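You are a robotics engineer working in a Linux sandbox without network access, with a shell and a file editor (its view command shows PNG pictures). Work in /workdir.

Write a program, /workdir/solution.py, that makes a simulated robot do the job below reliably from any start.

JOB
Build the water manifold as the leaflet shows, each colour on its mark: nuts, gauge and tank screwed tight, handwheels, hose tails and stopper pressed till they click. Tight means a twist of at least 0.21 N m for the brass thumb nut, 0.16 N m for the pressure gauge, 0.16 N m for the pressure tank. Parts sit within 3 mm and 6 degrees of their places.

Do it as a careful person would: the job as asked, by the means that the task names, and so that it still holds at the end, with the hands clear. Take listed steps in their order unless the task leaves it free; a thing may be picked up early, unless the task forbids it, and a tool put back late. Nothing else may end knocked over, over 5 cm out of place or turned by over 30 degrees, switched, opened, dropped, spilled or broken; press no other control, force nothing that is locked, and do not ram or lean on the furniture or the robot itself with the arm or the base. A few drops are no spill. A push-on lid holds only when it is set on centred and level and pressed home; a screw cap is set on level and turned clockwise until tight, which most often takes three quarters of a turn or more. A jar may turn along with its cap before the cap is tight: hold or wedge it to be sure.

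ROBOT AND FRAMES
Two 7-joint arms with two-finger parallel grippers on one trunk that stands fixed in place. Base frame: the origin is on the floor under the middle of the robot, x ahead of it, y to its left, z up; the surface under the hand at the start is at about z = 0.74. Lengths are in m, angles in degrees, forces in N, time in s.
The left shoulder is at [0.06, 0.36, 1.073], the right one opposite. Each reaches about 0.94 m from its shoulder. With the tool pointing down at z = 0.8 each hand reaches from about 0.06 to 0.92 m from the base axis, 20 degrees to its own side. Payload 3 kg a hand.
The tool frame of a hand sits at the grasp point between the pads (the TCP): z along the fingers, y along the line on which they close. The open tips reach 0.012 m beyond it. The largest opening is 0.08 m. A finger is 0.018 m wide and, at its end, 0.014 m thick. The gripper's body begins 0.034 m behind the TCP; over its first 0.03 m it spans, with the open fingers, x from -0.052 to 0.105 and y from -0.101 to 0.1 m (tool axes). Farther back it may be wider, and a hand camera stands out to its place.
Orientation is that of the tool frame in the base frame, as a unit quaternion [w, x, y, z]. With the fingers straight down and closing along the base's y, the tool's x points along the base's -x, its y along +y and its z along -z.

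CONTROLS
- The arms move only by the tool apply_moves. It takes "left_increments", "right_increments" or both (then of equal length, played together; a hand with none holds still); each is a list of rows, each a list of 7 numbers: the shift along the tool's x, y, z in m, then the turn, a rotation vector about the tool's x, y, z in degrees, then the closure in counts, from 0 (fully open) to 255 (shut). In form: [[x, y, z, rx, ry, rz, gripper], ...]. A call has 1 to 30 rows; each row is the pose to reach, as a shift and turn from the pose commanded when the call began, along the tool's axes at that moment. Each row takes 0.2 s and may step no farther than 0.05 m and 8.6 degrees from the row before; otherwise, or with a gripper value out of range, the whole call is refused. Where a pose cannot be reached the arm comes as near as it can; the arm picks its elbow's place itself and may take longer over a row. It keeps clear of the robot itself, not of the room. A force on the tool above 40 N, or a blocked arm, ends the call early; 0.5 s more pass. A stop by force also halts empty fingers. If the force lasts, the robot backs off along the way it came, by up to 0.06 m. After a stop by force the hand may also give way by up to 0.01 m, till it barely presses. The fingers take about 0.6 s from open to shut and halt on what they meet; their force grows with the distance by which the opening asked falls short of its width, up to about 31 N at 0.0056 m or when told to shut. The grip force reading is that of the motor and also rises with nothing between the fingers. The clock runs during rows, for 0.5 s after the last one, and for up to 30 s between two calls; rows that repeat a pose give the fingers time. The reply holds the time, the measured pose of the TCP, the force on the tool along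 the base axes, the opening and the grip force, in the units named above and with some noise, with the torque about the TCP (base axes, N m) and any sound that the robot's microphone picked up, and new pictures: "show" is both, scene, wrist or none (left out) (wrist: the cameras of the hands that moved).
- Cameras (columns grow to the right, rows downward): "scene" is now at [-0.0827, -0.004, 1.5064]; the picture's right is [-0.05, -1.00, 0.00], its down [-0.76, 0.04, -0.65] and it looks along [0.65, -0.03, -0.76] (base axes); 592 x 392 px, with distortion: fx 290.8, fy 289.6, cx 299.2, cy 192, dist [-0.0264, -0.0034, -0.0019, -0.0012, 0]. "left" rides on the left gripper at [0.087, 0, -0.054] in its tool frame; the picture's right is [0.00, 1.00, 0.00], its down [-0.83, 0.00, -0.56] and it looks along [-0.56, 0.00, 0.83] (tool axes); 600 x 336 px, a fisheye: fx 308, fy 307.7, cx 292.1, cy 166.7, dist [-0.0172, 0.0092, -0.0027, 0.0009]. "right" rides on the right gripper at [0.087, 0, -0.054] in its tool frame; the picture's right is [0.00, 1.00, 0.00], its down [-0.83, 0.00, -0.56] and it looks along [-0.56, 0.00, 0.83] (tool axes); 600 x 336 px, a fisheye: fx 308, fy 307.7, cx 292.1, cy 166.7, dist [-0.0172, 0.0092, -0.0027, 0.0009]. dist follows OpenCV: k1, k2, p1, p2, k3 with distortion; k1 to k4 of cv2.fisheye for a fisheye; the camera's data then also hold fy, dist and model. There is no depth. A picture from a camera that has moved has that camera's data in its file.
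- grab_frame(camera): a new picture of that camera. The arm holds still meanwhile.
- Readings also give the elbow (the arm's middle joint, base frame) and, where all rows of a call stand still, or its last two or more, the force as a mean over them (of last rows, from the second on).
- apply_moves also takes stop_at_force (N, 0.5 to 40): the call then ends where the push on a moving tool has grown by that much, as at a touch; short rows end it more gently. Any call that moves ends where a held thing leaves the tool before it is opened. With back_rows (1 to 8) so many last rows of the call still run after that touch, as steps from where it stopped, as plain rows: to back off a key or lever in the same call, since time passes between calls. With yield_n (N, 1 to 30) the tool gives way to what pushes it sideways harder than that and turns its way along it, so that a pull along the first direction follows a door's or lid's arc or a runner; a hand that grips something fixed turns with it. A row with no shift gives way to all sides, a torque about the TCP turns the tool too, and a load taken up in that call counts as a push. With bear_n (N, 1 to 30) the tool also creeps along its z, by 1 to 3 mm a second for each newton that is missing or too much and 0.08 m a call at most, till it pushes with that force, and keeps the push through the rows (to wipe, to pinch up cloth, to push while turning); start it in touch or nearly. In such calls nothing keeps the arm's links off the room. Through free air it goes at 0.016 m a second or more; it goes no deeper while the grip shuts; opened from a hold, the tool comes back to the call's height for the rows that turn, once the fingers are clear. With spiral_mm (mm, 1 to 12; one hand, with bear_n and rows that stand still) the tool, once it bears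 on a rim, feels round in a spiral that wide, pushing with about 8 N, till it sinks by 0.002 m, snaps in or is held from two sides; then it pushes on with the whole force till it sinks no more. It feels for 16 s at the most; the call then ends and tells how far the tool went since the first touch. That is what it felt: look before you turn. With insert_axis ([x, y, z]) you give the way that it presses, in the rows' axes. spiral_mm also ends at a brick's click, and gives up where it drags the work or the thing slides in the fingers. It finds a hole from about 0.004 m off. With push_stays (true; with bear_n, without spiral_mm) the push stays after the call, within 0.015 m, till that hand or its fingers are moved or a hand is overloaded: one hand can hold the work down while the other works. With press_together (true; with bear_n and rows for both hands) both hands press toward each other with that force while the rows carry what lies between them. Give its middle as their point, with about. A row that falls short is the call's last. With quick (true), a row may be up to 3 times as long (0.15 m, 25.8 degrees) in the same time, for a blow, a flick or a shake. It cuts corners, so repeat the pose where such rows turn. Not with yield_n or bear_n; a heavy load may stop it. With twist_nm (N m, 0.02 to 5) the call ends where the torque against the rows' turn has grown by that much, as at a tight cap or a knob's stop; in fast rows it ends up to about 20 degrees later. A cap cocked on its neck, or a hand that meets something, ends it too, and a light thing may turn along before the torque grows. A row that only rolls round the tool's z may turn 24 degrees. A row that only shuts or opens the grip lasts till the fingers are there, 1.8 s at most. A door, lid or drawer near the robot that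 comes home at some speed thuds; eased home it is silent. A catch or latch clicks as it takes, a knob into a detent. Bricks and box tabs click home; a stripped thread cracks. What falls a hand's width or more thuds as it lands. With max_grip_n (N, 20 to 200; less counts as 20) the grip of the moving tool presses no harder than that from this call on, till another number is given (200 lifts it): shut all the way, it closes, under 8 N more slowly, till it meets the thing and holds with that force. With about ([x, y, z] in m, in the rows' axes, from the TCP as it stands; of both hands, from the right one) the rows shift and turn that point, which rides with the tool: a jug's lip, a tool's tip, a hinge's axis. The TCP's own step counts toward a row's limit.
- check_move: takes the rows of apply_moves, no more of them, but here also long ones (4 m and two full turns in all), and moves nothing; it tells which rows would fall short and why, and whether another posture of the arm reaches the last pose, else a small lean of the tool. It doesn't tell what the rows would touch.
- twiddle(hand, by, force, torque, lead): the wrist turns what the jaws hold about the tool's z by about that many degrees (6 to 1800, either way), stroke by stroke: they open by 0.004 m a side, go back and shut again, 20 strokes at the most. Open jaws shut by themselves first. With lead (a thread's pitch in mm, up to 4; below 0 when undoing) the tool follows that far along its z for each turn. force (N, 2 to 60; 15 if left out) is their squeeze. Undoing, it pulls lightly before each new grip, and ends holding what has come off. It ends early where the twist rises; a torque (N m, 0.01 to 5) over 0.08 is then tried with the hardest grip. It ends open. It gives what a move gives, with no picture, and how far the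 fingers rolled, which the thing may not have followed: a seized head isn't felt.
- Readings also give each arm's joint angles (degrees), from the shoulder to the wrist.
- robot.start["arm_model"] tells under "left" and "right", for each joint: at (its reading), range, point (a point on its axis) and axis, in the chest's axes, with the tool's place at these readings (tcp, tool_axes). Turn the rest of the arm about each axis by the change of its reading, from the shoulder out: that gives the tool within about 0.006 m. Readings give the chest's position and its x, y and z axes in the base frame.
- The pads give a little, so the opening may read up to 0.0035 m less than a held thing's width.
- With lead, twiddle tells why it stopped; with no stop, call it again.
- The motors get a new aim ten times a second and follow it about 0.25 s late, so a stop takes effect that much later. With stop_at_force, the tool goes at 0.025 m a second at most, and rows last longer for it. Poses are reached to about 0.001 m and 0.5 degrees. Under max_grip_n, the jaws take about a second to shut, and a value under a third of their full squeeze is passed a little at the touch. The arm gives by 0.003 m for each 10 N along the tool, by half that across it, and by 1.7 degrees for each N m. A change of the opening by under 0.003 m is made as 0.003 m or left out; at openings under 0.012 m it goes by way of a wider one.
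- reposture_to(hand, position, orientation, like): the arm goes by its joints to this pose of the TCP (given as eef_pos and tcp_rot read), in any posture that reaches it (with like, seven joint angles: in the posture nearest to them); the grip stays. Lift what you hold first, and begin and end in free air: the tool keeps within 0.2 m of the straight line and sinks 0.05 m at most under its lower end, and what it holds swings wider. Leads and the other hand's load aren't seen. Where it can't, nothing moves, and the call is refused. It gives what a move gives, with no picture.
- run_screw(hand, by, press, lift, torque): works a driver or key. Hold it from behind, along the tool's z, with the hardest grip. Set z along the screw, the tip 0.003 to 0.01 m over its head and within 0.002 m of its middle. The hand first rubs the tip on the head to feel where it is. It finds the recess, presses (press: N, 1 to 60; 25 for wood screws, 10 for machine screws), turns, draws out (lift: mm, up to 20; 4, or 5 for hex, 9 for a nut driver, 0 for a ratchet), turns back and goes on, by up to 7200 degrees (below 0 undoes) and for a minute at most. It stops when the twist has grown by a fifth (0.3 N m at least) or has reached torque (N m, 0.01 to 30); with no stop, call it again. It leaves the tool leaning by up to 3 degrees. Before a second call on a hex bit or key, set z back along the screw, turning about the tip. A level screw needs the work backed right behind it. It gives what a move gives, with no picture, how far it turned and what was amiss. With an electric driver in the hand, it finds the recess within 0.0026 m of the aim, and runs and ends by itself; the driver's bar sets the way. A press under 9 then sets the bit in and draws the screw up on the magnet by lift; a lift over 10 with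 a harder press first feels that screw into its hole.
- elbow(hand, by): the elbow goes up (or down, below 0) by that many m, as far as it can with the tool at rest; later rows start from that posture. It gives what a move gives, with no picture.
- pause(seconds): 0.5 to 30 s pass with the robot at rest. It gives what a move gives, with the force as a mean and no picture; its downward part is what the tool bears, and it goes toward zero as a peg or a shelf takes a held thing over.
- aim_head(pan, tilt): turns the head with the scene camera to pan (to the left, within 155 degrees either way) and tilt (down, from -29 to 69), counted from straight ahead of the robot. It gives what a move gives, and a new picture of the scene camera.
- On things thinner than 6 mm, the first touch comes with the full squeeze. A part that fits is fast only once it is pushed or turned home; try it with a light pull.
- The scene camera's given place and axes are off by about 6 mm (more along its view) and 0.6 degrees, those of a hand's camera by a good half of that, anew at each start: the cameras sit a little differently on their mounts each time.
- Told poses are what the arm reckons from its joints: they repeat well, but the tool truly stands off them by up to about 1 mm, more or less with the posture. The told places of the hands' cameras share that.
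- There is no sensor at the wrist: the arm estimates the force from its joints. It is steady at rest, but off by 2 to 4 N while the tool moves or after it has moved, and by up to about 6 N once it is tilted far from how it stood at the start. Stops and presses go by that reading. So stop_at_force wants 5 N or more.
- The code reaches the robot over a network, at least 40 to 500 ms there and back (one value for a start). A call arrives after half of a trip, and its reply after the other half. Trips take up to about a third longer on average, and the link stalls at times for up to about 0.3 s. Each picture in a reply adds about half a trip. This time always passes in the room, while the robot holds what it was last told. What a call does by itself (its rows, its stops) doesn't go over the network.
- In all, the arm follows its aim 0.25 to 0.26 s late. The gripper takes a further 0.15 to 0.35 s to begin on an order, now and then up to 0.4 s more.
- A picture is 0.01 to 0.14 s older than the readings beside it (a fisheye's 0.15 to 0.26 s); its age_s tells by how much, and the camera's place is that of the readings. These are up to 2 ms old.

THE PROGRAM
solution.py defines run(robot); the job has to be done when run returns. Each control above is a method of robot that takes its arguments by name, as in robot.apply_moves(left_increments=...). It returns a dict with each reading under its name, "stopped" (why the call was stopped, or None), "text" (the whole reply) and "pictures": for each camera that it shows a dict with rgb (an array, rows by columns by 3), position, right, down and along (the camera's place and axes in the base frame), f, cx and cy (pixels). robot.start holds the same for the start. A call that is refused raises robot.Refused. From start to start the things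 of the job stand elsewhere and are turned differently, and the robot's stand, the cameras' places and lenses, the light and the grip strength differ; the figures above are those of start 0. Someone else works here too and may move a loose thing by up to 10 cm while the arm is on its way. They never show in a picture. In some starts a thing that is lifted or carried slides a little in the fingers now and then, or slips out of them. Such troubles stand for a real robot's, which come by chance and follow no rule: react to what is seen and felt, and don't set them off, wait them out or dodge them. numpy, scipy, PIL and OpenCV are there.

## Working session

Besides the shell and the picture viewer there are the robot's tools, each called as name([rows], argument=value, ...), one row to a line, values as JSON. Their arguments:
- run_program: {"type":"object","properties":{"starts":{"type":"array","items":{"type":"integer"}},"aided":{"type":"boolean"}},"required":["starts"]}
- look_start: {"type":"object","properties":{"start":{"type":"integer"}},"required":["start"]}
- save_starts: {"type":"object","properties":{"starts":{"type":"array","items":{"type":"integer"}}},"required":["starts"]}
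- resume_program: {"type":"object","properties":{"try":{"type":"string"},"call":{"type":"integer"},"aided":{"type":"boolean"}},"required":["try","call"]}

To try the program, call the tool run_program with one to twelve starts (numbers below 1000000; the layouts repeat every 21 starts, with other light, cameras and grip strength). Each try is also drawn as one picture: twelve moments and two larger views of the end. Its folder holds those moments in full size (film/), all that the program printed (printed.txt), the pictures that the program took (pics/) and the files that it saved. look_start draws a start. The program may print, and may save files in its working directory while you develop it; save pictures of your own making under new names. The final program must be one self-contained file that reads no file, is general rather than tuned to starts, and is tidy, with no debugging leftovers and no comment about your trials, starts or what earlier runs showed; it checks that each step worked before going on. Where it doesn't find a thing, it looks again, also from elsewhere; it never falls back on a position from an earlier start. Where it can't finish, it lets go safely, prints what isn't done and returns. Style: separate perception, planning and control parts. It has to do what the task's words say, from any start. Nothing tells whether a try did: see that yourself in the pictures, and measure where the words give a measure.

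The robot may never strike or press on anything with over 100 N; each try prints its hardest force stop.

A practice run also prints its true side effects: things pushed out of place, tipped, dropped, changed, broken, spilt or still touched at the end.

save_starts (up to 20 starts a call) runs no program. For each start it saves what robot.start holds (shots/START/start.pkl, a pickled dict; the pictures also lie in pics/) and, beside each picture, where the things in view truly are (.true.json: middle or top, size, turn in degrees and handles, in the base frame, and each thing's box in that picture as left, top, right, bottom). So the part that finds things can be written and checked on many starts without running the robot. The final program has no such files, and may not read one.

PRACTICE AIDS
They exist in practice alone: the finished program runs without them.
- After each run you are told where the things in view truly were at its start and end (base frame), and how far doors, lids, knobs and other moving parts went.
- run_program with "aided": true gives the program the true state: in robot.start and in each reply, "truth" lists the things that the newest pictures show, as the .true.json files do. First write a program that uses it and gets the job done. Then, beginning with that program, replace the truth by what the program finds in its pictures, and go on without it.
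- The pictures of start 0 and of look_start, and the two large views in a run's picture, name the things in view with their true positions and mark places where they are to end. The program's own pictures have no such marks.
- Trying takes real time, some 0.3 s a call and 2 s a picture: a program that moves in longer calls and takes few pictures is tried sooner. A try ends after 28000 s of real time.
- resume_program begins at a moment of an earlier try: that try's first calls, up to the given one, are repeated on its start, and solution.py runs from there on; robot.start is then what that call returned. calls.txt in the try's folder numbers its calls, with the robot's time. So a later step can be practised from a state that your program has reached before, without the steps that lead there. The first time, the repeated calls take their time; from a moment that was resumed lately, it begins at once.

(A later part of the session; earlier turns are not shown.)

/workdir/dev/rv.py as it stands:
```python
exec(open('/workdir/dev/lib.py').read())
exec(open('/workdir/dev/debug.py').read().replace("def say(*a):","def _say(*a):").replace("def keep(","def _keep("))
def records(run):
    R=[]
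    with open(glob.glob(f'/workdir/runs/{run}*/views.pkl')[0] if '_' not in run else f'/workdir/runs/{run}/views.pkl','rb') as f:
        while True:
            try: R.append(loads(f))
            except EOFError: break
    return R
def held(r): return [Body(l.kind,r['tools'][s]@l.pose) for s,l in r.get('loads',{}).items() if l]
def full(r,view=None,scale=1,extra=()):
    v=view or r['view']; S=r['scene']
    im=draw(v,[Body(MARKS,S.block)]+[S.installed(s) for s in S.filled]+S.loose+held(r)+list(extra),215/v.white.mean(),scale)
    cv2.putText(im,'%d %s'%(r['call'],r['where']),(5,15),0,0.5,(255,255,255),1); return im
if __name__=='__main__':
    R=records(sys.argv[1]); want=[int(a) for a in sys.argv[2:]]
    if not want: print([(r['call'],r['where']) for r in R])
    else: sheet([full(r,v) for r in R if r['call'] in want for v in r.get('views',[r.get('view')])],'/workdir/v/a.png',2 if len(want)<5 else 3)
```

```bash
cd /workdir; sed -n 1,300p dev/src/60_control.py
```

```text
# ======================================================================================
# Control: the hands
# ======================================================================================

class Setback(Exception):
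    """An action failed in a way that can be made good. `spot` is where things may have moved."""

    def __init__(self, hand, reason, spot=None):
        super().__init__(reason)
        self.hand, self.spot = hand, spot


class Dropped(Setback):
    """The held part has left the hand."""


class Unfinished(Exception):
    """The job cannot be taken any further."""


class Link:
    """The robot, its newest readings and the number of clicks that it has heard."""

    def __init__(self, robot):
        self.robot, self.reading, self.clicks = robot, robot.start, 0

    def call(self, control, **arguments):
        self.reading = getattr(self.robot, control)(**arguments)
        sounds = [line for line in self.reading["text"].splitlines() if line.startswith("heard")]
        self.clicks += any("snap" in sound or "click" in sound for sound in sounds)
        log_call(control, arguments, self.reading)  #DBG
        return self.reading["stopped"] or ""


class Hand:
    """One arm with its gripper and camera. Its poses are true ones: the calibration is allowed for."""

    MOST_ROWS = 30

    def __init__(self, side, link):
        start = link.reading
        self.side, self.link, self.load, self.unreached = side, link, None, None
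        self.outward = 1 if side == "left" else -1
        self.chain = Chain(start["arm_model"][side], Pose(start["chest position"], np.transpose(start["chest axes"])))
        self.calibration = Calibration(self.chain)
        self.opening = self.gap
        self.camera = self.told_tool.inverse() @ self.view().told

    def read(self, name):
        return self.link.reading[f"{self.side}_{name}"]

    @property
    def joints(self):
        return np.radians(self.read("joint angles"))

    @property
    def gap(self):
        return self.read("finger_gap")

    @property
    def told_tool(self):
        return Pose(self.read("eef_pos"), Rotation.from_quat(np.roll(self.read("tcp_rot"), -1)).as_matrix())

    @property
    def tool(self):
        return self.calibration.deflection(self.joints) @ self.told_tool @ self.calibration.fingers

    @property
    def held(self):
        return Body(self.load.kind, self.tool @ self.load.pose)

    def view(self):
        return View(self.link.reading["pictures"][self.side], self.side, self.joints, self.told_tool, self.gap).calibrate(self.calibration)

    def rows(self, origin, poses):
        rows, previous = [], np.zeros(3)
        for pose in poses:
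            rotation = np.degrees(Rotation.from_matrix(origin.R.T @ pose.R).as_rotvec())
            previous = min(rotation, rotation - 360 * unit(rotation), key=lambda vector: norm(vector - previous))
            rows.append([*origin.local(pose.p).tolist(), *previous.tolist(), int(round(255 * (1 - self.opening / WIDEST_OPENING)))])
        return {f"{self.side}_increments": rows}

    def can_follow(self, poses):
        rows = self.rows(self.tool, poses[::-(len(poses) // self.MOST_ROWS + 1)][::-1])
        reply = self.link.robot.check_move(**rows)
        log_check(rows, reply)  #DBG
        return not any("fall short" in key for key in reply)

    def command(self, control, **arguments):
        """Uses a control of the robot; returns why it stopped early, if it did."""
        stopped, self.unreached = self.link.call(control, **arguments), None
        if self.load and ("left the tool" in stopped or self.gap < 4 * MM):
            lost, self.load = self.held, None
            raise Dropped(self, f"the {lost.kind.name} slipped out of the hand", lost.centre)
        return stopped

    def follow(self, poses, show="none", **options):
        """Plays the poses as rows; returns why the robot stopped early, if it did."""
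        origin, stopped = self.unreached or self.tool, ""
        while poses and not stopped:
            batch, poses = poses[:self.MOST_ROWS], poses[self.MOST_ROWS:]
            stopped = self.command("apply_moves", **self.rows(origin, batch), show="none" if poses else show, **options)
            origin = batch[-1]
        return stopped

    def go(self, poses, **options):
        if self.follow(poses, **options) or not self.tool.is_near(poses[-1], 8 * MM, 3):
            raise Setback(self, "the arm did not get to its pose", self.tool.p)

    def swing_to(self, pose, joints):
        """Goes to the pose by the arm's joints, in the posture nearest to these angles."""
        orientation = np.roll(Rotation.from_matrix(pose.R).as_quat(), 1).tolist()
        try:
            self.command("reposture_to", hand=self.side, position=pose.p.tolist(), orientation=orientation, like=np.degrees(joints).tolist())
        except self.link.robot.Refused as refusal:
            say("REFUSED", refusal)  #DBG
            return False
        return True

    def look(self, poses=()):
        """Goes along the poses and takes a picture at rest."""
        poses = list(poses) or [self.tool]
        self.go(poses + poses[-1:] * 2, show="wrist")
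        return self.view()

    def settle(self, goal):
        for tolerance in (MM, 0.7 * MM):
            if not self.tool.is_near(goal, tolerance, 0.7):
                self.go(line(self.tool, goal) + [goal])

    def feel(self, goal, force, step):
        """Moves towards the goal until something pushes back with this force; tells whether it did."""
        stopped = self.follow(line(self.unreached or self.tool, goal, step), stop_at_force=force)
        if not stopped and norm(self.tool.p - goal.p) > 1.5 * MM:
            self.unreached = goal   # rows count from the pose that the arm was last told
        return bool(stopped)

    def feel_for_hole(self):
        self.follow([self.tool] * 2, bear_n=12, spiral_mm=4, insert_axis=(-UP @ self.tool.R).tolist())
        self.relax()

    def relax(self):
        """Ends whatever push the arm keeps up: a stop by force makes it hold the pose that it has."""
        self.feel(self.tool.shifted(2 * MM * UP), 0.5, 0.5 * MM)

    def set_opening(self, opening, **options):
        self.opening = opening
        self.follow([self.tool] * 2, **options)

    def take(self, aim):
        """Shuts on a part at the aim, which the pads centre between them."""
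        self.set_opening(0, max_grip_n=200)
        if not -5 * MM < self.gap - aim.load.width < 3 * MM:
            self.set_opening(aim.opening)
            raise Setback(self, f"the fingers missed the {aim.load.kind.name}", aim.tool.p)
        self.load = replace(aim.load, pose=aim.load.pose.shifted(self.tool.local(aim.tool.p) * [1, 0, 1]))

    def let_go(self, opening, distance):
        self.load, self.opening = None, opening
        self.go([self.tool] * 2 + line(self.tool, self.tool.backed(distance), 20 * MM))

    def roll(self, degrees, opening, **options):
        """Sets the fingers, then rolls the tool about its z; returns how far it rolled."""
        start, before, self.opening = self.tool, self.joints, opening
        angles = np.linspace(0, degrees, int(np.ceil(abs(degrees) / ROW_ROLL)) + 1)
        stopped = self.follow([start] + [start.turned(turn(start.z, angle)) for angle in angles], **options)
        return self.chain.roll_range(before)[1] - self.chain.roll_range(self.joints)[1] if stopped else degrees

    def tighten(self, torque, pitch):
        """Turns what lies between the fingers clockwise; tells whether its twist rose to the torque."""
        stopped = self.command("twiddle", hand=self.side, by=180, force=25, torque=torque, lead=pitch / MM)
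        self.opening = self.gap
        return "rose to the torque" in stopped


# ======================================================================================
# Control: the job
# ======================================================================================

SEAT_TOLERANCE = 2.8 * MM
TWIST_GUARD = 0.35         # N m at which a long stroke ends early


class Assembler:
    """Takes each part through the actions that its state calls for, and makes setbacks good."""

    MOST_ACTIONS, MOST_SURVEYS = 24, 4

    def __init__(self, robot):
        self.link = Link(robot)
        self.hands = [Hand(side, self.link) for side in SIDES]
        self.scene = self.planner = self.aim = None
        self.done, self.turned, self.clicks_before, self.surveys = [], {}, 0, 0

    def build(self):
        self.survey()
        for slot in SLOTS:
            checkpoint(self, slot)  #DBG
            self.install(slot)

    def install(self, slot):
        self.planner.start_afresh()
        for _ in range(self.MOST_ACTIONS):
            try:
                if slot not in self.scene.filled or any(hand.load for hand in self.hands):
                    self.advance(slot)
                elif self.finish(slot):
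                    self.done.append(slot)
                    return
            except Setback as setback:
                self.recover(setback)
        raise Unfinished(f"the {slot} did not go home")

    def advance(self, slot):
        hand = next((hand for hand in self.hands if hand.load), None)
        if hand is None:
            return self.fetch(slot.kind)
        wanted = hand.load.kind is slot.kind and slot not in self.scene.filled
        if wanted and (aim := self.planner.seating(hand, hand.load)):
            self.seat(aim, slot)
        elif wanted and (aims := self.planner.hand_over(hand, hand.load)):
            self.hand_over(*aims)
        else:
            self.set_down(hand)

    def recover(self, setback):
        count_setback(setback)  #DBG
        hand = setback.hand
        if self.aim and not isinstance(setback, Dropped):
            self.planner.refuse(self.aim)
        self.aim = None
        try:
            hand.follow(line(hand.tool, hand.tool.shifted(0.05 * UP) if hand.load else hand.tool.backed(0.05), 15 * MM))
            if setback.spot is not None:
                self.search(setback.spot)
        except Setback as second:
            say("SETBACK in recovery", second)  #DBG
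            if isinstance(second, Dropped):
                self.recover(second)

    # ---- Moving about

    def travel(self, hand, goal, alone=True, then=()):
        """The rows to a goal, checked with the robot; the other hand first makes room unless both are needed."""
        if alone:
            self.park(self.hands[1 - self.hands.index(hand)])
        obstacles = self.scene and Obstacles(self.scene)
        poses = route(hand, goal, obstacles)
        if poses and not keeps_posture(hand, [*poses, *then], self.scene):
            self.reposture(hand, goal, obstacles)
            poses = route(hand, goal, obstacles)
        if poses is None or not hand.can_follow([*poses, *then]):
            raise Setback(hand, "the arm cannot get there")
        return poses

    @staticmethod
    def reposture(hand, goal, obstacles):
        """Brings the arm into its elbow-up posture: over the goal if it can, else where it is."""
        rise = line(hand.tool, aloft(hand, hand.tool))
        if not hand.tool.is_near(rise[-1], 5 * MM, 5):
            if not hand.can_follow(rise):
                return
            hand.go(rise)
        poses = [aloft(hand, goal), hand.tool]
        for pose, joints, solved in zip(poses, *hand.chain.solve(poses)):
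            if solved and (not obstacles or swings_clear(hand, joints, obstacles)) and hand.swing_to(pose, joints):
                return

    def park(self, hand):
        goal = parking_pose(hand)
        if not hand.tool.is_near(goal, 0.02, 10):
            hand.go(self.travel(hand, goal, alone=False))

    def hover(self, aim, goal):
        """Takes the hand to a pose short of its aim and returns its view from there."""
        self.aim = aim
        say("aim", describe(aim))  #DBG
        view = aim.hand.look(self.travel(aim.hand, goal, then=[aim.tool]))
        keep(self, view, aim)  #DBG
        return view

    # ---- Looking

    def views_from(self, hand, poses):
        views = []
        for pose in poses:
            try:
                views.append(hand.look(self.travel(hand, pose)))
            except Setback as setback:
                say("SETBACK in looking", setback)  #DBG
                if isinstance(setback, Dropped):
                    raise
        return views

    def survey(self):
        """Looks over the whole bench and finds everything anew; the first time it also calibrates the cameras."""
        while self.surveys < self.MOST_SURVEYS:
            overviews = [view for hand in self.hands for view in self.views_from(hand, [overview_pose(hand, self.surveys)])]
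```

```bash
cd /workdir; sed -n 301,620p dev/src/60_control.py; cat dev/debug.py
```

```text
            attempt, self.surveys = self.surveys, self.surveys + 1
            block = find_block(overviews)
            if block is None:
                continue
            views = [view for hand in self.hands[::-1] for view in self.views_from(hand, survey_poses(hand, block, attempt))]
            if self.take_in(views, block):
                return self.look_again([body for body in self.scene.loose if body.doubtful])
        raise Unfinished("the bench does not show what is needed")

    def take_in(self, views, block):
        close = [view for view in views if norm(view.pose.p - block.p) < 0.36]
        calibrations = {hand.side: hand.calibration for hand in self.hands}
        if {view.side for view in close} != set(SIDES):
            return False
        if self.scene:
            fit = fit_marks(self.scene, block, close, FLAT)
        else:
            fit = calibrate(calibrations, close, block)
            for side, calibration in calibrations.items():
                calibration.learn_fingers([view.calibrate(calibration) for view in views if view.side == side])
        say("survey agreement", round(fit.agreement, 2), fit.body.pose.p, heading(fit.body.pose.x))  #DBG
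        views = [view.calibrate(calibrations[view.side]) for view in views]
        block = fit.body.pose
        board = fit.agreement > 0.5 and find_board(views, block)
        leaflet = board and find_leaflet(views, board)
        if not leaflet:
            return False
        self.scene = Scene(block, board, leaflet, self.scene.filled if self.scene else [], self.turned, self.hands)
        self.planner = Planner(self.scene, self.hands)
        find_parts(self.scene, views)
        keep_survey(self, views)  #DBG
        return True

    def look_round(self, spot):
        return [view for aim in self.planner.lookouts(spot) for view in self.views_from(aim.hand, [aim.tool])]

    def search(self, spot):
        """Looks round a spot from two sides and brings the scene up to date."""
        if views := self.look_round(spot):
            if not follow_block(self.scene, views) and norm((spot - self.scene.block.p)[:2]) < 0.2:
                return self.survey()
            forget_moved(self.scene, views)
            find_parts(self.scene, views)
            keep_survey(self, views)  #DBG

    def look_again(self, bodies):
        """Finds these loose parts anew, from close by."""
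        for body in bodies:
            if body in self.scene.loose and self.planner.lookouts(body.centre):
                self.scene.loose.remove(body)
                self.search(body.centre)

    # ---- Handling

    def fetch(self, kind):
        aim = self.planner.fetch(kind)
        if aim is None:
            self.look_again([body for body in self.scene.loose if body.kind is kind])
            aim = self.planner.fetch(kind)
        if aim is None:
            nudge = next(filter(None, (self.planner.nudge(body) for body in self.scene.loose if body.kind is kind)), None)
            return self.push(*nudge) if nudge else self.survey()
        hand, wanted = aim.hand, aim.body.kind is kind
        hand.opening = aim.opening
        view = self.hover(aim, aim.tool.backed(HOVER))
        body = confirm(aim.body, view, self.scene)
        self.scene.loose.remove(aim.body)
        if body is None:
            self.aim = None
            raise Setback(hand, f"the {aim.body.kind.name} has moved", aim.body.centre)
        self.scene.loose.append(body)
        if moved := forget_moved(self.scene, [view]):
            self.aim = None
            raise Setback(hand, f"the {moved[0].kind.name} has moved", moved[0].centre)
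        if aim := self.planner.grip(body, wanted=wanted):
            self.pick_up(aim)

    def push(self, start, end):
        hand, start.hand.opening = start.hand, 0
        self.hover(start, start.tool.backed(HOVER))
        if hand.feel(start.tool, 9, 5 * MM):
            raise Setback(hand, "the hand met something", start.tool.p)
        self.scene.loose.remove(start.body)
        hand.feel(end.tool, 8, 4 * MM)
        clear = hand.tool.shifted(5 * MM * unit(start.tool.p - end.tool.p))
        hand.follow([clear] + line(clear, clear.backed(HOVER), 20 * MM))
        self.search(end.body.centre)

    def pick_up(self, aim):
        self.aim, hand = aim, aim.hand
        say("pick", describe(aim))  #DBG
        hand.opening = aim.opening
        hand.go(self.travel(hand, aim.tool.backed(HOVER), then=[aim.tool]) + [aim.tool.backed(0.045)] * 2)
        self.reach_in(aim)
        self.scene.loose.remove(aim.body)
        hand.go(line(hand.tool, hand.tool.shifted(0.03 * UP), 8 * MM))

    @staticmethod
    def reach_in(aim):
        hand = aim.hand
        touched = hand.feel(aim.tool, 8, 5 * MM)
        if not hand.tool.is_near(aim.tool, 4 * MM if touched else 6 * MM, 3):
            raise Setback(hand, "the hand met something", aim.tool.p)
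        if not touched:
            hand.settle(aim.tool)
        hand.take(aim)

    def hand_over(self, give, take):
        giver, taker = give.hand, take.hand
        views = [self.hover(give, give.tool)]
        self.aim, taker.opening = take, take.opening
        views.append(taker.look(self.travel(taker, take.tool.backed(HOVER), alone=False, then=[take.tool])))
        keep(self, views[-1], take)  #DBG
        giver.load = see_load(giver.load, views, self.scene)
        take = replace(take, tool=giver.held.pose @ take.load.pose.inverse())
        taker.go(line(taker.tool, take.tool.backed(0.05)) + [take.tool.backed(0.05)])
        self.reach_in(take)
        giver.let_go(give.opening, HOVER)

    def set_down(self, hand):
        aim = self.planner.resting_place(hand, hand.load)
        if aim is None:
            raise Unfinished(f"there is no free place for the {hand.load.kind.name}")
        hand.load = see_load(hand.load, [self.hover(aim, aim.tool.shifted(0.03 * UP))], self.scene)
        goal = aim.body.pose @ hand.load.pose.inverse()
        hand.go(line(hand.tool, goal.shifted(0.012 * UP)))
        hand.feel(goal.shifted(-8 * MM * UP), 5, 1.5 * MM)
        self.scene.loose.append(hand.held)
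        hand.let_go(aim.opening, 0.05)

    def seat(self, aim, slot):
        hand, kind = aim.hand, slot.kind
        view = self.hover(aim, aim.tool.shifted((kind.touch - kind.entered + 22 * MM) * UP))
        self.clicks_before, self.turned[slot] = self.link.clicks, 0
        for attempt in range(3):
            self.line_up(hand, slot, view)
            if kind.is_tippy:
                self.touch_rim(hand, slot)
            for force in (7, 13):
                if not self.has_entered(hand, slot):
                    hand.feel(self.holding(hand, slot, kind.entered - 6 * MM), force, 2 * MM)
            if not self.has_entered(hand, slot):
                keep(self, hand.look(), aim)  #DBG
                if misjudged := self.height_of(hand, slot) > kind.touch + 1.2 * MM:
                    self.learn_from_touch(hand, slot)
                if attempt or not misjudged:
                    hand.feel_for_hole()
            if self.has_entered(hand, slot):
                if kind.is_tippy:
                    self.start_thread(hand, slot)
                self.scene.filled.append(slot)
                return hand.let_go(aim.opening, 0.035)
            rise = max(kind.touch + 12 * MM - self.height_of(hand, slot), 5 * MM)
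            view = hand.look(line(hand.tool, hand.tool.shifted(rise * UP), 8 * MM))
            keep(self, view, aim)  #DBG
        raise Setback(hand, f"the {kind.name} did not go in")

    def line_up(self, hand, slot, view):
        """Brings the held part just over its slot, by where the view shows the two."""
        for _ in range(3):
            hand.load = see_load(hand.load, [view], self.scene)
            if not follow_block(self.scene, [view], [hand.held]):
                self.aim = None
                raise Setback(hand, "the block has moved", self.scene.block.p)
            goal = self.holding(hand, slot, slot.kind.touch + 4 * MM)
            if hand.tool.is_near(goal.shifted((hand.tool.p[2] - goal.p[2]) * UP), 3 * MM, 0.3 if slot.kind is PLATE else 3):
                break
            view = hand.look(line(hand.tool, goal.shifted(4 * MM * UP)))
            keep(self, view, self.aim)  #DBG
        hand.settle(goal)

    def touch_rim(self, hand, slot):
        """Stands the held part beside its shallow hole for a moment, to know at what height it meets the block."""
        aside = 11 * MM * np.sign(slot.x) * self.scene.block.x
        hand.go([self.holding(hand, slot, 5 * MM).shifted(aside)] * 2)
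        if hand.feel(self.holding(hand, slot, -7 * MM).shifted(aside), 7, 1.5 * MM):
            self.learn_from_touch(hand, slot)
        hand.go([self.holding(hand, slot, 4 * MM).shifted(aside)] * 2)
        hand.settle(self.holding(hand, slot, 4 * MM))

    def learn_from_touch(self, hand, slot):
        """Shifts the load along the camera's line of sight, which a view leaves least sure, to where it touches."""
        excess = np.clip(self.height_of(hand, slot) - slot.kind.touch, -4 * MM, 4 * MM)
        sight = hand.load.pose.apply(slot.kind.middle) - hand.camera.p
        say("touch excess %.1f" % (excess / MM))  #DBG
        hand.load = replace(hand.load, pose=hand.load.pose.shifted(sight * excess / max(-hand.tool.R[2] @ sight, 0.7 * norm(sight))))

    def holding(self, hand, slot, height):
        """The pose of the hand that holds its part upright over the slot, with the foot at this height."""
        place, part = slot.pose(self.scene.block, height), hand.held.pose
        if slot.kind is PLATE:
            axes = place.R @ turn(UP, 180 * (part.x @ place.x < 0))
        else:
            axes = swing(part.z, UP) @ part.R
        return Pose(place.p, axes) @ hand.load.pose.inverse()

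    def height_of(self, hand, slot):
        return hand.held.pose.p[2] - self.scene.block.p[2]

    def has_entered(self, hand, slot):
        kind = slot.kind
        say("height %.1f entered %.1f off" % (self.height_of(hand, slot) / MM, kind.entered / MM), (hand.held.pose.p - slot.pose(self.scene.block, 0).p)[:2] / MM)  #DBG
        return self.height_of(hand, slot) < kind.lodged

    def start_thread(self, hand, slot):
        """Screws the held part in by a first stroke, and tries with a light pull whether the thread has caught."""
        start, axis = hand.tool, hand.held.pose.p
        stroke = [start.turned(turn(-UP, angle), axis).shifted(-slot.kind.pitch * angle / 360 * UP)
                  for angle in np.linspace(0, FIRST_STROKE, int(FIRST_STROKE / ROW_TURN) + 2)]
        hand.follow([pose.shifted(-1.5 * MM * UP) for pose in stroke[:-1]] + stroke[-1:], twist_nm=TWIST_GUARD)
        self.turned[slot] = FIRST_STROKE
        rest = hand.tool
        hand.feel(rest.shifted(5 * MM * UP), 6, MM)
        say("pull rise %.1f" % ((hand.tool.p[2] - rest.p[2]) / MM), "sank %.1f" % ((start.p[2] - rest.p[2]) / MM))  #DBG
        if hand.tool.p[2] > rest.p[2] + 3 * MM:
            raise Setback(hand, f"the thread of the {slot.kind.name} did not catch")
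        hand.go([rest])

    # ---- Making fast

    def finish(self, slot):
        """Presses or screws home a part that is in its slot; tells whether it then sits as it should."""
        kind = slot.kind
        height, width, _ = kind.grips[0] if kind.turns else (0, 0, 0)
        tcp, opening = (height + 2) * MM, opening_for(width * MM, 10 * MM)
        if not kind.turns:
            tcp, opening = kind.length + FINGER_REACH, 0
        aim = self.planner.over(slot, kind.seated + tcp, opening)
        if aim is None:
            raise Unfinished(f"no hand gets at the {slot}")
        aim.hand.opening = opening
        proud = self.inspect(slot, self.hover(aim, aim.tool.backed(0.05)))
        if kind.turns:
            tight = self.screw(aim.hand, slot, tcp, opening)
            return self.inspect(slot, aim.hand.look(line(aim.hand.tool, aim.hand.tool.backed(0.05)))) < SEAT_TOLERANCE and tight
        if kind.clicks:
            return self.press(aim.hand, slot, tcp, (34, 38))
        return proud < SEAT_TOLERANCE or self.press(aim.hand, slot, tcp, (14,))

    def inspect(self, slot, view):
        """How far the part stands proud of its seat; a part that does not show there is looked for from elsewhere."""
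        follow_block(self.scene, [view])
        share, proud = see_slot(slot, [view], self.scene)
        keep(self, view, self.aim)  #DBG
        if share > 0.3:
            return proud
        spot = slot.pose(self.scene.block, 0).p
        views = self.look_round(spot)
        if views and follow_block(self.scene, views) and see_slot(slot, views, self.scene)[0] < 0.3:
            self.scene.filled.remove(slot)
        raise Setback(self.aim.hand, f"the {slot.kind.name} does not show in its place", spot)

    def press(self, hand, slot, tcp, forces):
        """Presses with the shut fingertips until the part clicks; tells whether it did or else feels seated."""
        seat = Pose(slot.pose(self.scene.block, slot.kind.seated + tcp).p, hand.tool.R)
        hand.go(line(hand.tool, seat.backed(slot.kind.lodged - slot.kind.seated + 0.01)))
        if not hand.feel(seat.backed(-10 * MM), 6, 2 * MM) and hand.tool.p[2] < seat.p[2] - 6 * MM:
            self.scene.filled.remove(slot)
            self.turned.pop(slot)
            raise Setback(hand, f"the fingers found no {slot.kind.name} in its place", seat.p)
        say("press from %.1f" % ((hand.tool.p[2] - seat.p[2]) / MM))  #DBG
        for force in forces:
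            if self.link.clicks == self.clicks_before or not slot.kind.clicks:
                hand.feel(seat.backed(-0.016), force, MM)
                say("press to %.1f" % ((hand.tool.p[2] - seat.p[2]) / MM), self.link.clicks - self.clicks_before)  #DBG
        proud = hand.tool.p[2] - seat.p[2]
        hand.go(line(hand.tool, seat.backed(0.025)))
        return self.link.clicks > self.clicks_before or proud < (0.5 * MM if slot.kind.clicks else SEAT_TOLERANCE)

    def screw(self, hand, slot, tcp, opening):
        """Runs the part down its thread in long strokes, then tightens it; tells whether it took the torque."""
        kind, stalls = slot.kind, 0
        while True:
            to_go = 360 * kind.turns - 60 - self.turned[slot]
            hand.roll(hand.chain.roll_range(hand.joints)[0], opening)
            height = max(kind.entered - kind.pitch * self.turned[slot] / 360, kind.seated)
            goal = Pose(slot.pose(self.scene.block, height + tcp).p, tool_axes(spin_of(hand.tool.R))) @ hand.calibration.fingers
            if not hand.tool.is_near(goal, 5 * MM, 5):
                hand.go(line(hand.tool, goal.backed(0.03)))
                if hand.feel(goal, 9, 5 * MM):
                    raise Setback(hand, f"the fingers met the {kind.name}")
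            hand.settle(goal)
            if to_go < 30 or stalls > 2:
                break
            stroke = min(to_go, hand.chain.roll_range(hand.joints)[1])
            rolled = hand.roll(stroke, 0, twist_nm=TWIST_GUARD, max_grip_n=20)
            self.turned[slot] += rolled
            stalls += rolled != stroke
        margins = (0.06,) * (4 + int(max(to_go, 0) / 180)) + (0.04, 0.02)
        return any(hand.tighten(kind.torque + margin, kind.pitch) for margin in margins)

    # ---- Leaving

    def leave(self):
        """Puts down what is still held and takes both hands clear of the work."""
        for hand in self.hands:
            for action in (self.set_down, self.park) if hand.load else (self.park,):
                try:
                    action(hand)
                except (Setback, Unfinished) as trouble:
                    print(f"The {hand.side} hand could not get clear: {trouble}.")


def run(robot):
    assembler = Assembler(robot)
    assembler = resume(assembler, robot)  #DBG
    try:
        assembler.build()
    except (Unfinished, Setback, robot.Refused) as trouble:
        print(f"Stopped: {trouble}.")
    assembler.leave()
    left = [str(slot) for slot in SLOTS if slot not in assembler.done]
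    print("Not done: " + "; ".join(left) + "." if left else "The manifold is built.")

# ---- development only
import pickle, time, io, os, traceback
T0 = time.time()
NOW = [0.0, 0]
np.set_printoptions(precision=2, suppress=True, linewidth=220)
def say(*a):
    with open('log.txt', 'a') as f: print('%4d %5.0f' % (NOW[1], NOW[0]), *a, file=f)
SKIP = ('hardest press', 'left_', 'right_', 'time_s', 'chest', 'head pan', 'left joints allow', 'right joints allow', 'stops so far', '{', 'stopped', 'truth')
TRUTH = [None]
def log_call(control, a, r):
    NOW[0] = r['time_s']; NOW[1] += 1
    if r.get('truth'): TRUTH[0] = r['truth']
    k = a.get('hand') or ('left' if 'left_increments' in a else 'right')
    ex = [l[:160] for l in r['text'].split('\n') if l and not l.startswith(SKIP)]
    opts = {x: y for x, y in a.items() if 'incr' not in x and x not in ('show', 'hand', 'insert_axis')}
    R = Rotation.from_quat(np.roll(r[k + '_tcp_rot'], -1)).as_matrix()
    with open('calls.log', 'a') as f:
        print(NOW[1], r['time_s'], round(time.time() - T0), k[0], control, len(a.get(k + '_increments', [])), opts, r[k + '_eef_pos'], 'spin %.1f tilt %.1f' % (spin_of(R), angle_between(R[:, 2], -UP)), 'gap', r[k + '_finger_gap'], 'F', r[k + '_wrist_force'], 'T', r[k + '_wrist_torque'], 'q', r[k + '_joint angles'], 'elb', r[k + '_elbow'], (r['stopped'] or '')[:140], ex, file=f)
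    if ex or (r['stopped'] and 'as much as was asked' not in r['stopped']): say('   >', control, opts, (r['stopped'] or '')[:140], ex)
def log_check(rows, r):
    NOW[1] += 1
    if any('fall short' in k for k in r): say('   check:', r['text'][:400].replace('\n', ' | '))
def describe(a):
    return '%s %s (%.3f %.3f %.3f) spin %.0f tilt %.0f open %.0f cost %.0f' % (a.hand.side[0].upper(), a.body.kind.name + ' t%.0f y%.0f' % (a.body.tilt, heading(a.body.pose.z)) if a.body else '', *a.tool.p, spin_of(a.tool.R), slant_of(a.tool), a.opening * 1000, a.cost)
def _table():
    t = {'c:' + k: v for k, v in globals().items() if isinstance(v, type) and v.__module__ == Pose.__module__}
    t.update({'k:' + k.name: k for k in ROUND_PARTS + [PLATE, MARKS, BLOCK]}); t.update({'s:%d' % i: s for i, s in enumerate(SLOTS)}); return t
class _P(pickle.Pickler):
    def persistent_id(s, o):
        if hasattr(o, 'apply_moves') and not isinstance(o, type): return 'robot'
        return s.ids.get(id(o))
    def reducer_override(s, o):
        if isinstance(o, (View, Body)):
            return (object.__new__, (type(o),), {k: v for k, v in o.__dict__.items() if k not in ('odds', 'shades', 'open', 'skin')})
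        return NotImplemented
def dumps(o, f):
    p = _P(f, 4); p.ids = {id(v): k for k, v in _table().items()}; p.dump(o)
def loads(f, robot=None):
    u = type('U', (pickle.Unpickler,), {'persistent_load': lambda s, i: robot if i == 'robot' else _table()[i]})(f); return u.load()
def _lean(scene):
    s = Scene(scene.block, scene.board, scene.leaflet, list(scene.filled)); s.loose = [Body(b.kind, b.pose) for b in scene.loose]; return s
def keep(job, view, aim):
    with open('views.pkl', 'ab') as f:
        dumps(dict(call=NOW[1], where=traceback.extract_stack(limit=3)[0].name + '/' + traceback.extract_stack(limit=2)[0].name, view=view, scene=_lean(job.scene), loads={h.side: h.load for h in job.hands}, tools={h.side: h.tool for h in job.hands}, tool=aim and aim.tool, body=aim and aim.body, truth=TRUTH[0]), f)
def keep_survey(job, views):
    say('scene:', ' | '.join('%s %s t%.0f y%.0f' % (b.kind.name, (b.centre * 1000).round().astype(int), b.tilt, heading(b.pose.z)) for b in job.scene.loose), 'MISSING', [k.name for k in job.scene.missing()])
    with open('views.pkl', 'ab') as f: dumps(dict(call=NOW[1], where='survey', views=views, scene=_lean(job.scene), truth=TRUTH[0]), f)
def checkpoint(job, slot):
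    say('=====', slot, 'real %.0f' % (time.time() - T0))
    reading = job.link.reading; job.link.reading = None
    with open('ckpt_%d.pkl' % NOW[1], 'wb') as f: dumps((job, NOW[1]), f)
    job.link.reading = reading
    if STOP_AT and STOP_AT in slot.kind.name: raise Unfinished('stop')
def resume(job, robot):
    if not RESUME: return job
    with open(RESUME, 'rb') as f: job, NOW[1] = loads(f, robot)
    job.link.reading = robot.start; job.build = lambda: [(checkpoint(job, s), job.install(s)) for s in SLOTS if s not in job.done]
    return job
SETBACKS = [0]
def count_setback(setback):
    say('SETBACK', setback); SETBACKS[0] += 1
    if SETBACKS[0] > MAXSET: raise Unfinished('too many setbacks (dev)')
```

```bash
cd /workdir; grep -n "SETBACK\|=====" runs/018_start16/log.txt | head -30; sed -n '/thumb nut at -134 mm along the block real/,/ 230 /p' runs/018_start16/log.txt | cut -c1-260; python3 dev/rv.py 018_start16 | tail -30
```

```text
9:  46    63 ===== blue cartridge at -78 mm along the block real 152
23:  60   117 ===== blue cartridge at -26 mm along the block real 226
39:  90   174 ===== red cartridge at +26 mm along the block real 322
53: 105   204 ===== red cartridge at +78 mm along the block real 388
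69: 130   254 ===== keeper plate at +0 mm along the block real 476
87: 148   283 ===== thumb nut at -134 mm along the block real 526
104: 200   417 ===== thumb nut at +134 mm along the block real 849
111: 212   439 SETBACK the block has moved
117: 223   458 SETBACK the block has moved
123: 234   477 SETBACK the block has moved
129: 245   496 SETBACK the block has moved
135: 256   515 SETBACK the block has moved
141: 267   535 SETBACK the block has moved
147: 278   555 SETBACK the block has moved
153: 289   575 SETBACK the block has moved
159: 300   595 SETBACK the block has moved
165: 311   614 SETBACK the block has moved
171: 322   633 SETBACK the block has moved
 148   283 ===== thumb nut at -134 mm along the block real 526
 148   283 aim L thumb nut t0 y-83 (0.477 0.350 0.764) spin -0 tilt 0 open 45 cost 4
 152   291 confirm thumb nut ag 0.85 share 0.85 shift [ 0.04  0.21 -0.02]
 152   291 pick L thumb nut t0 y3 (0.477 0.350 0.764) spin -0 tilt 0 open 45 cost 3
 159   303 aim L  (0.413 0.110 0.833) spin -40 tilt 0 open 43 cost 1
 161   306 load thumb nut firm 0.32 slid 0.29 ag 0.89 n 24 was [-0.79  0.   15.26] [-0.  0. -1.] is [-1.38 -0.74 14.24] [ 0. -0. -1.]
 161   306 block ag 0.78 n 40 [-0.37  0.48  0.05] 0.01
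 163   308 height 34.4 entered 19.3 off [-0.05  0.58]
 164   311 height 20.5 entered 19.3 off [-0.08  0.2 ]
 164   311 height 20.5 entered 19.3 off [-0.08  0.2 ]
 164   311 height 20.5 entered 19.3 off [-0.08  0.2 ]
 165   312 aim L  (0.413 0.110 0.829) spin -90 tilt 0 open 39 cost 3
 167   315 block ag 1.00 n 46 [ 0.42 -0.39  0.11] 0.03
 167   315 slot thumb nut at -134 mm along the block ag 0.64 n 47 share 0.84 [ 0.06 -0.04  6.79]
 199   416    > twiddle {'by': 180, 'force': 25, 'torque': 0.27, 'lead': 1.0499999999999998} the twist at the wrist rose to the torque asked for ['fingers rolled: 87.0', 'strokes: 3']
 200   417 block ag 0.98 n 142 [-0.11 -1.04 -0.49] 0.15
 200   417 slot thumb nut at -134 mm along the block ag 0.78 n 58 share 0.82 [ 0.1  -0.04  0.04]
 200   417 ===== thumb nut at +134 mm along the block real 849
 200   417 aim R thumb nut t0 y87 (0.311 -0.412 0.766) spin 45 tilt 25 open 45 cost 20
 204   425 confirm thumb nut ag 0.49 share 0.80 shift [-0.15 -0.23 -0.01]
 204   425 pick R thumb nut t0 y127 (0.311 -0.413 0.766) spin 45 tilt 25 open 45 cost 19
 210   436 aim R  (0.413 -0.160 0.835) spin 64 tilt 25 open 43 cost 6
 212   439 load thumb nut firm 0.69 slid 0.43 ag 0.74 n 35 was [-7.7   0.   15.75] [ 0.42 -0.   -0.91] is [-10.04  -0.7   18.2 ] [ 0.37 -0.01 -0.93]
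 212   439 block ag 0.93 n 14 [ 0.56 -0.25  0.68] 0.04
 212   439 SETBACK the block has moved
 219   450 block ag 0.92 n 360 [ 0.38 -0.44  0.57] 0.06
 219   450 scene: pressure tank [585  -8 774] t90 y-121 | pressure gauge [552 184 775] t0 y-80 | red hose tail [271 164 760] t91 y-51 | blue hose tail [ 483 -291  759] t90 y75 | blue hose tail [ 464 -392  760] t91 y-1 | red handwheel [335 277 757] t0 y82 | red
 219   450 aim R  (0.412 -0.162 0.839) spin 65 tilt 22 open 43 cost 6
 223   458 load thumb nut firm 0.42 slid 0.41 ag 0.74 n 35 was [-10.04  -0.7   18.2 ] [ 0.37 -0.01 -0.93] is [-10.49  -0.8   18.12] [ 0.37 -0.01 -0.93]
 223   458 block ag 0.86 n 12 [-0.06  0.25  0.11] -0.0
 223   458 SETBACK the block has moved
 230   469 block ag 0.90 n 359 [-0.05  0.07 -0.1 ] 0.02
[(46, 'survey'), (48, 'fetch/hover'), (55, 'seat/hover'), (60, 'finish/hover'), (60, 'finish/inspect'), (64, 'fetch/hover'), (74, 'hand_over/hover'), (76, 'advance/hand_over'), (85, 'seat/hover'), (90, 'finish/hover'), (90, 'finish/inspect'), (92, 'fetch/hover'), (99, 'seat/hover'), (105, 'finish/hover'), (105, 'finish/inspect'), (107, 'fetch/hover'), (114, 'hand_over/hover'), (116, 'advance/hand_over'), (124, 'seat/hover'), (130, 'finish/hover'), (130, 'finish/inspect'), (132, 'fetch/hover'), (139, 'seat/hover'), (140, 'seat/line_up'), (141, 'seat/line_up'), (142, 'seat/line_up'), (148, 'finish/hover'), (148, 'finish/inspect'), (152, 'fetch/hover'), (161, 'seat/hover'), (167, 'finish/hover'), (167, 'finish/inspect'), (200, 'finish/inspect'), (204, 'fetch/hover'), (212, 'seat/hover'), (219, 'survey'), (223, 'seat/hover'), (230, 'survey'), (234, 'seat/hover'), (241, 'survey'), (245, 'seat/hover'), (252, 'survey'), (256, 'seat/hover'), (263, 'survey'), (267, 'seat/hover'), (274, 'survey'), (278, 'seat/hover'),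 (285, 'survey'), (289, 'seat/hover'), (296, 'survey'), (300, 'seat/hover'), (307, 'survey'), (311, 'seat/hover'), (318, 'survey'), (322, 'seat/hover'), (324, 'set_down/hover')]
```

```bash
cd /workdir; grep -n "scene:" runs/018_start19/log.txt | head -3 | cut -c1-1200; cat dev/rv.py; ls runs/018_start19 runs/018_start19/pics | head -60
```

```text
8:  47    76 scene: keeper plate [367 -87 760] t0 y90 | pressure tank [ 617 -322  774] t92 y-8 | pressure gauge [631   1 775] t0 y-12 | blue hose tail [ 326 -142  760] t92 y109 | red hose tail [373 198 759] t90 y-40 | red handwheel [438 242 757] t0 y118 | blue hose tail [ 570 -474  759] t90 y-175 | blue handwheel [ 328 -275  757] t0 y-104 | blue handwheel [ 467 -305  757] t0 y-106 | red cartridge [410 144 779] t0 y5 | thumb nut [332 313 757] t0 y-93 | red cartridge [477 310 779] t0 y-138 | red handwheel [311  92 754] t38 y179 | blanking stopper [501 203 758] t78 y-39 | blue cartridge [ 526 -313  780] t0 y56 | blue cartridge [ 515 -501  779] t0 y86 | thumb nut [ 620 -473  757] t0 y64 MISSING []
117: 202   474 scene: pressure tank [ 617 -322  774] t92 y-8 | pressure gauge [631   1 775] t0 y-12 | blue hose tail [ 326 -142  760] t92 y109 | red hose tail [373 198 759] t90 y-40 | red handwheel [438 242 757] t0 y118 | blue hose tail [ 570 -474  759] t90 y-175 | blue handwheel [ 328 -275  757] t0 y-104 | blue handwheel [ 467 -305  757] t0 y-106 | red handwheel [311  92 754] t38 y179 | blanking stopper [501 203 758] t78 y-39 | thumb nut [332 313 757] t0 y-11 MISSING []
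122: 209   490 scene: pressure tank [ 617 -322  774] t92 y-8 | pressure gauge [631   1 775] t0 y-12 | blue hose tail [ 326 -142  760] t92 y109 | red hose tail [373 198 759] t90 y-40 | red handwheel [438 242 757] t0 y118 | blue hose tail [ 570 -474  759] t90 y-175 | blue handwheel [ 328 -275  757] t0 y-104 | blue handwheel [ 467 -305  757] t0 y-106 | red handwheel [311  92 754] t38 y179 | blanking stopper [501 203 758] t78 y-39 | thumb nut [331 313 757] t0 y-16 MISSING []
exec(open('/workdir/dev/lib.py').read())
exec(open('/workdir/dev/debug.py').read().replace("def say(*a):","def _say(*a):").replace("def keep(","def _keep("))
def records(run):
    R=[]
    with open(glob.glob(f'/workdir/runs/{run}*/views.pkl')[0] if '_' not in run else f'/workdir/runs/{run}/views.pkl','rb') as f:
        while True:
            try: R.append(loads(f))
            except EOFError: break
    return R
def held(r): return [Body(l.kind,r['tools'][s]@l.pose) for s,l in r.get('loads',{}).items() if l]
def full(r,view=None,scale=1,extra=()):
    v=view or r['view']; S=r['scene']
    im=draw(v,[Body(MARKS,S.block)]+[S.installed(s) for s in S.filled]+S.loose+held(r)+list(extra),215/v.white.mean(),scale)
    cv2.putText(im,'%d %s'%(r['call'],r['where']),(5,15),0,0.5,(255,255,255),1); return im
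if __name__=='__main__':
    R=records(sys.argv[1]); want=[int(a) for a in sys.argv[2:]]
    if not want: print([(r['call'],r['where']) for r in R])
    else: sheet([full(r,v) for r in R if r['call'] in want for v in r.get('views',[r.get('view')])],'/workdir/v/a.png',2 if len(want)<5 else 3)
runs/018_start19:
calls.log
calls.txt
ckpt_113.pkl
ckpt_146.pkl
ckpt_193.pkl
ckpt_47.pkl
ckpt_65.pkl
ckpt_81.pkl
ckpt_98.pkl
film
film.png
log.txt
pics
printed.txt
solution.py
views.pkl

runs/018_start19/pics:
000_left.json
000_left.png
000_right.json
000_right.png
000_scene.json
000_scene.png
004_left.json
004_left.png
009_right.json
009_right.png
012_right.json
012_right.png
014_right.json
014_right.png
017_right.json
017_right.png
019_right.json
019_right.png
022_right.json
022_right.png
024_right.json
024_right.png
027_right.json
027_right.png
029_right.json
029_right.png
032_right.json
032_right.png
037_left.json
037_left.png
040_left.json
040_left.png
044_left.json
044_left.png
046_left.json
046_left.png
049_left.json
049_left.png
051_left.json
051_left.png
054_left.json
```

```bash
cd /workdir; export OMP_NUM_THREADS=1; python3 dev/rv.py 018_start19 | tail -3 | cut -c1-1500; python3 dev/rv.py 018_start16 212 219; cp v/a.png v/b.png; python3 dev/rv.py 018_start19 197 202 204
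```

```text
[(47, 'survey'), (51, 'fetch/hover'), (60, 'seat/hover'), (65, 'finish/hover'), (65, 'finish/inspect'), (67, 'fetch/hover'), (75, 'seat/hover'), (81, 'finish/hover'), (81, 'finish/inspect'), (85, 'fetch/hover'), (92, 'seat/hover'), (98, 'finish/hover'), (98, 'finish/inspect'), (100, 'fetch/hover'), (107, 'seat/hover'), (113, 'finish/hover'), (113, 'finish/inspect'), (117, 'fetch/hover'), (125, 'seat/hover'), (126, 'seat/line_up'), (127, 'seat/line_up'), (128, 'seat/line_up'), (132, 'advance/seat'), (135, 'advance/seat'), (136, 'seat/line_up'), (137, 'seat/line_up'), (141, 'advance/seat'), (146, 'finish/hover'), (146, 'finish/inspect'), (148, 'fetch/hover'), (155, 'seat/hover'), (160, 'finish/hover'), (160, 'finish/inspect'), (193, 'finish/inspect'), (197, 'fetch/hover'), (202, 'survey'), (204, 'fetch/hover'), (209, 'survey'), (211, 'fetch/hover'), (216, 'survey'), (218, 'fetch/hover'), (223, 'survey'), (225, 'fetch/hover'), (230, 'survey'), (232, 'fetch/hover'), (237, 'survey'), (239, 'fetch/hover'), (244, 'survey'), (246, 'fetch/hover'), (251, 'survey'), (253, 'fetch/hover'), (258, 'survey'), (260, 'fetch/hover'), (265, 'survey'), (267, 'fetch/hover')]
```

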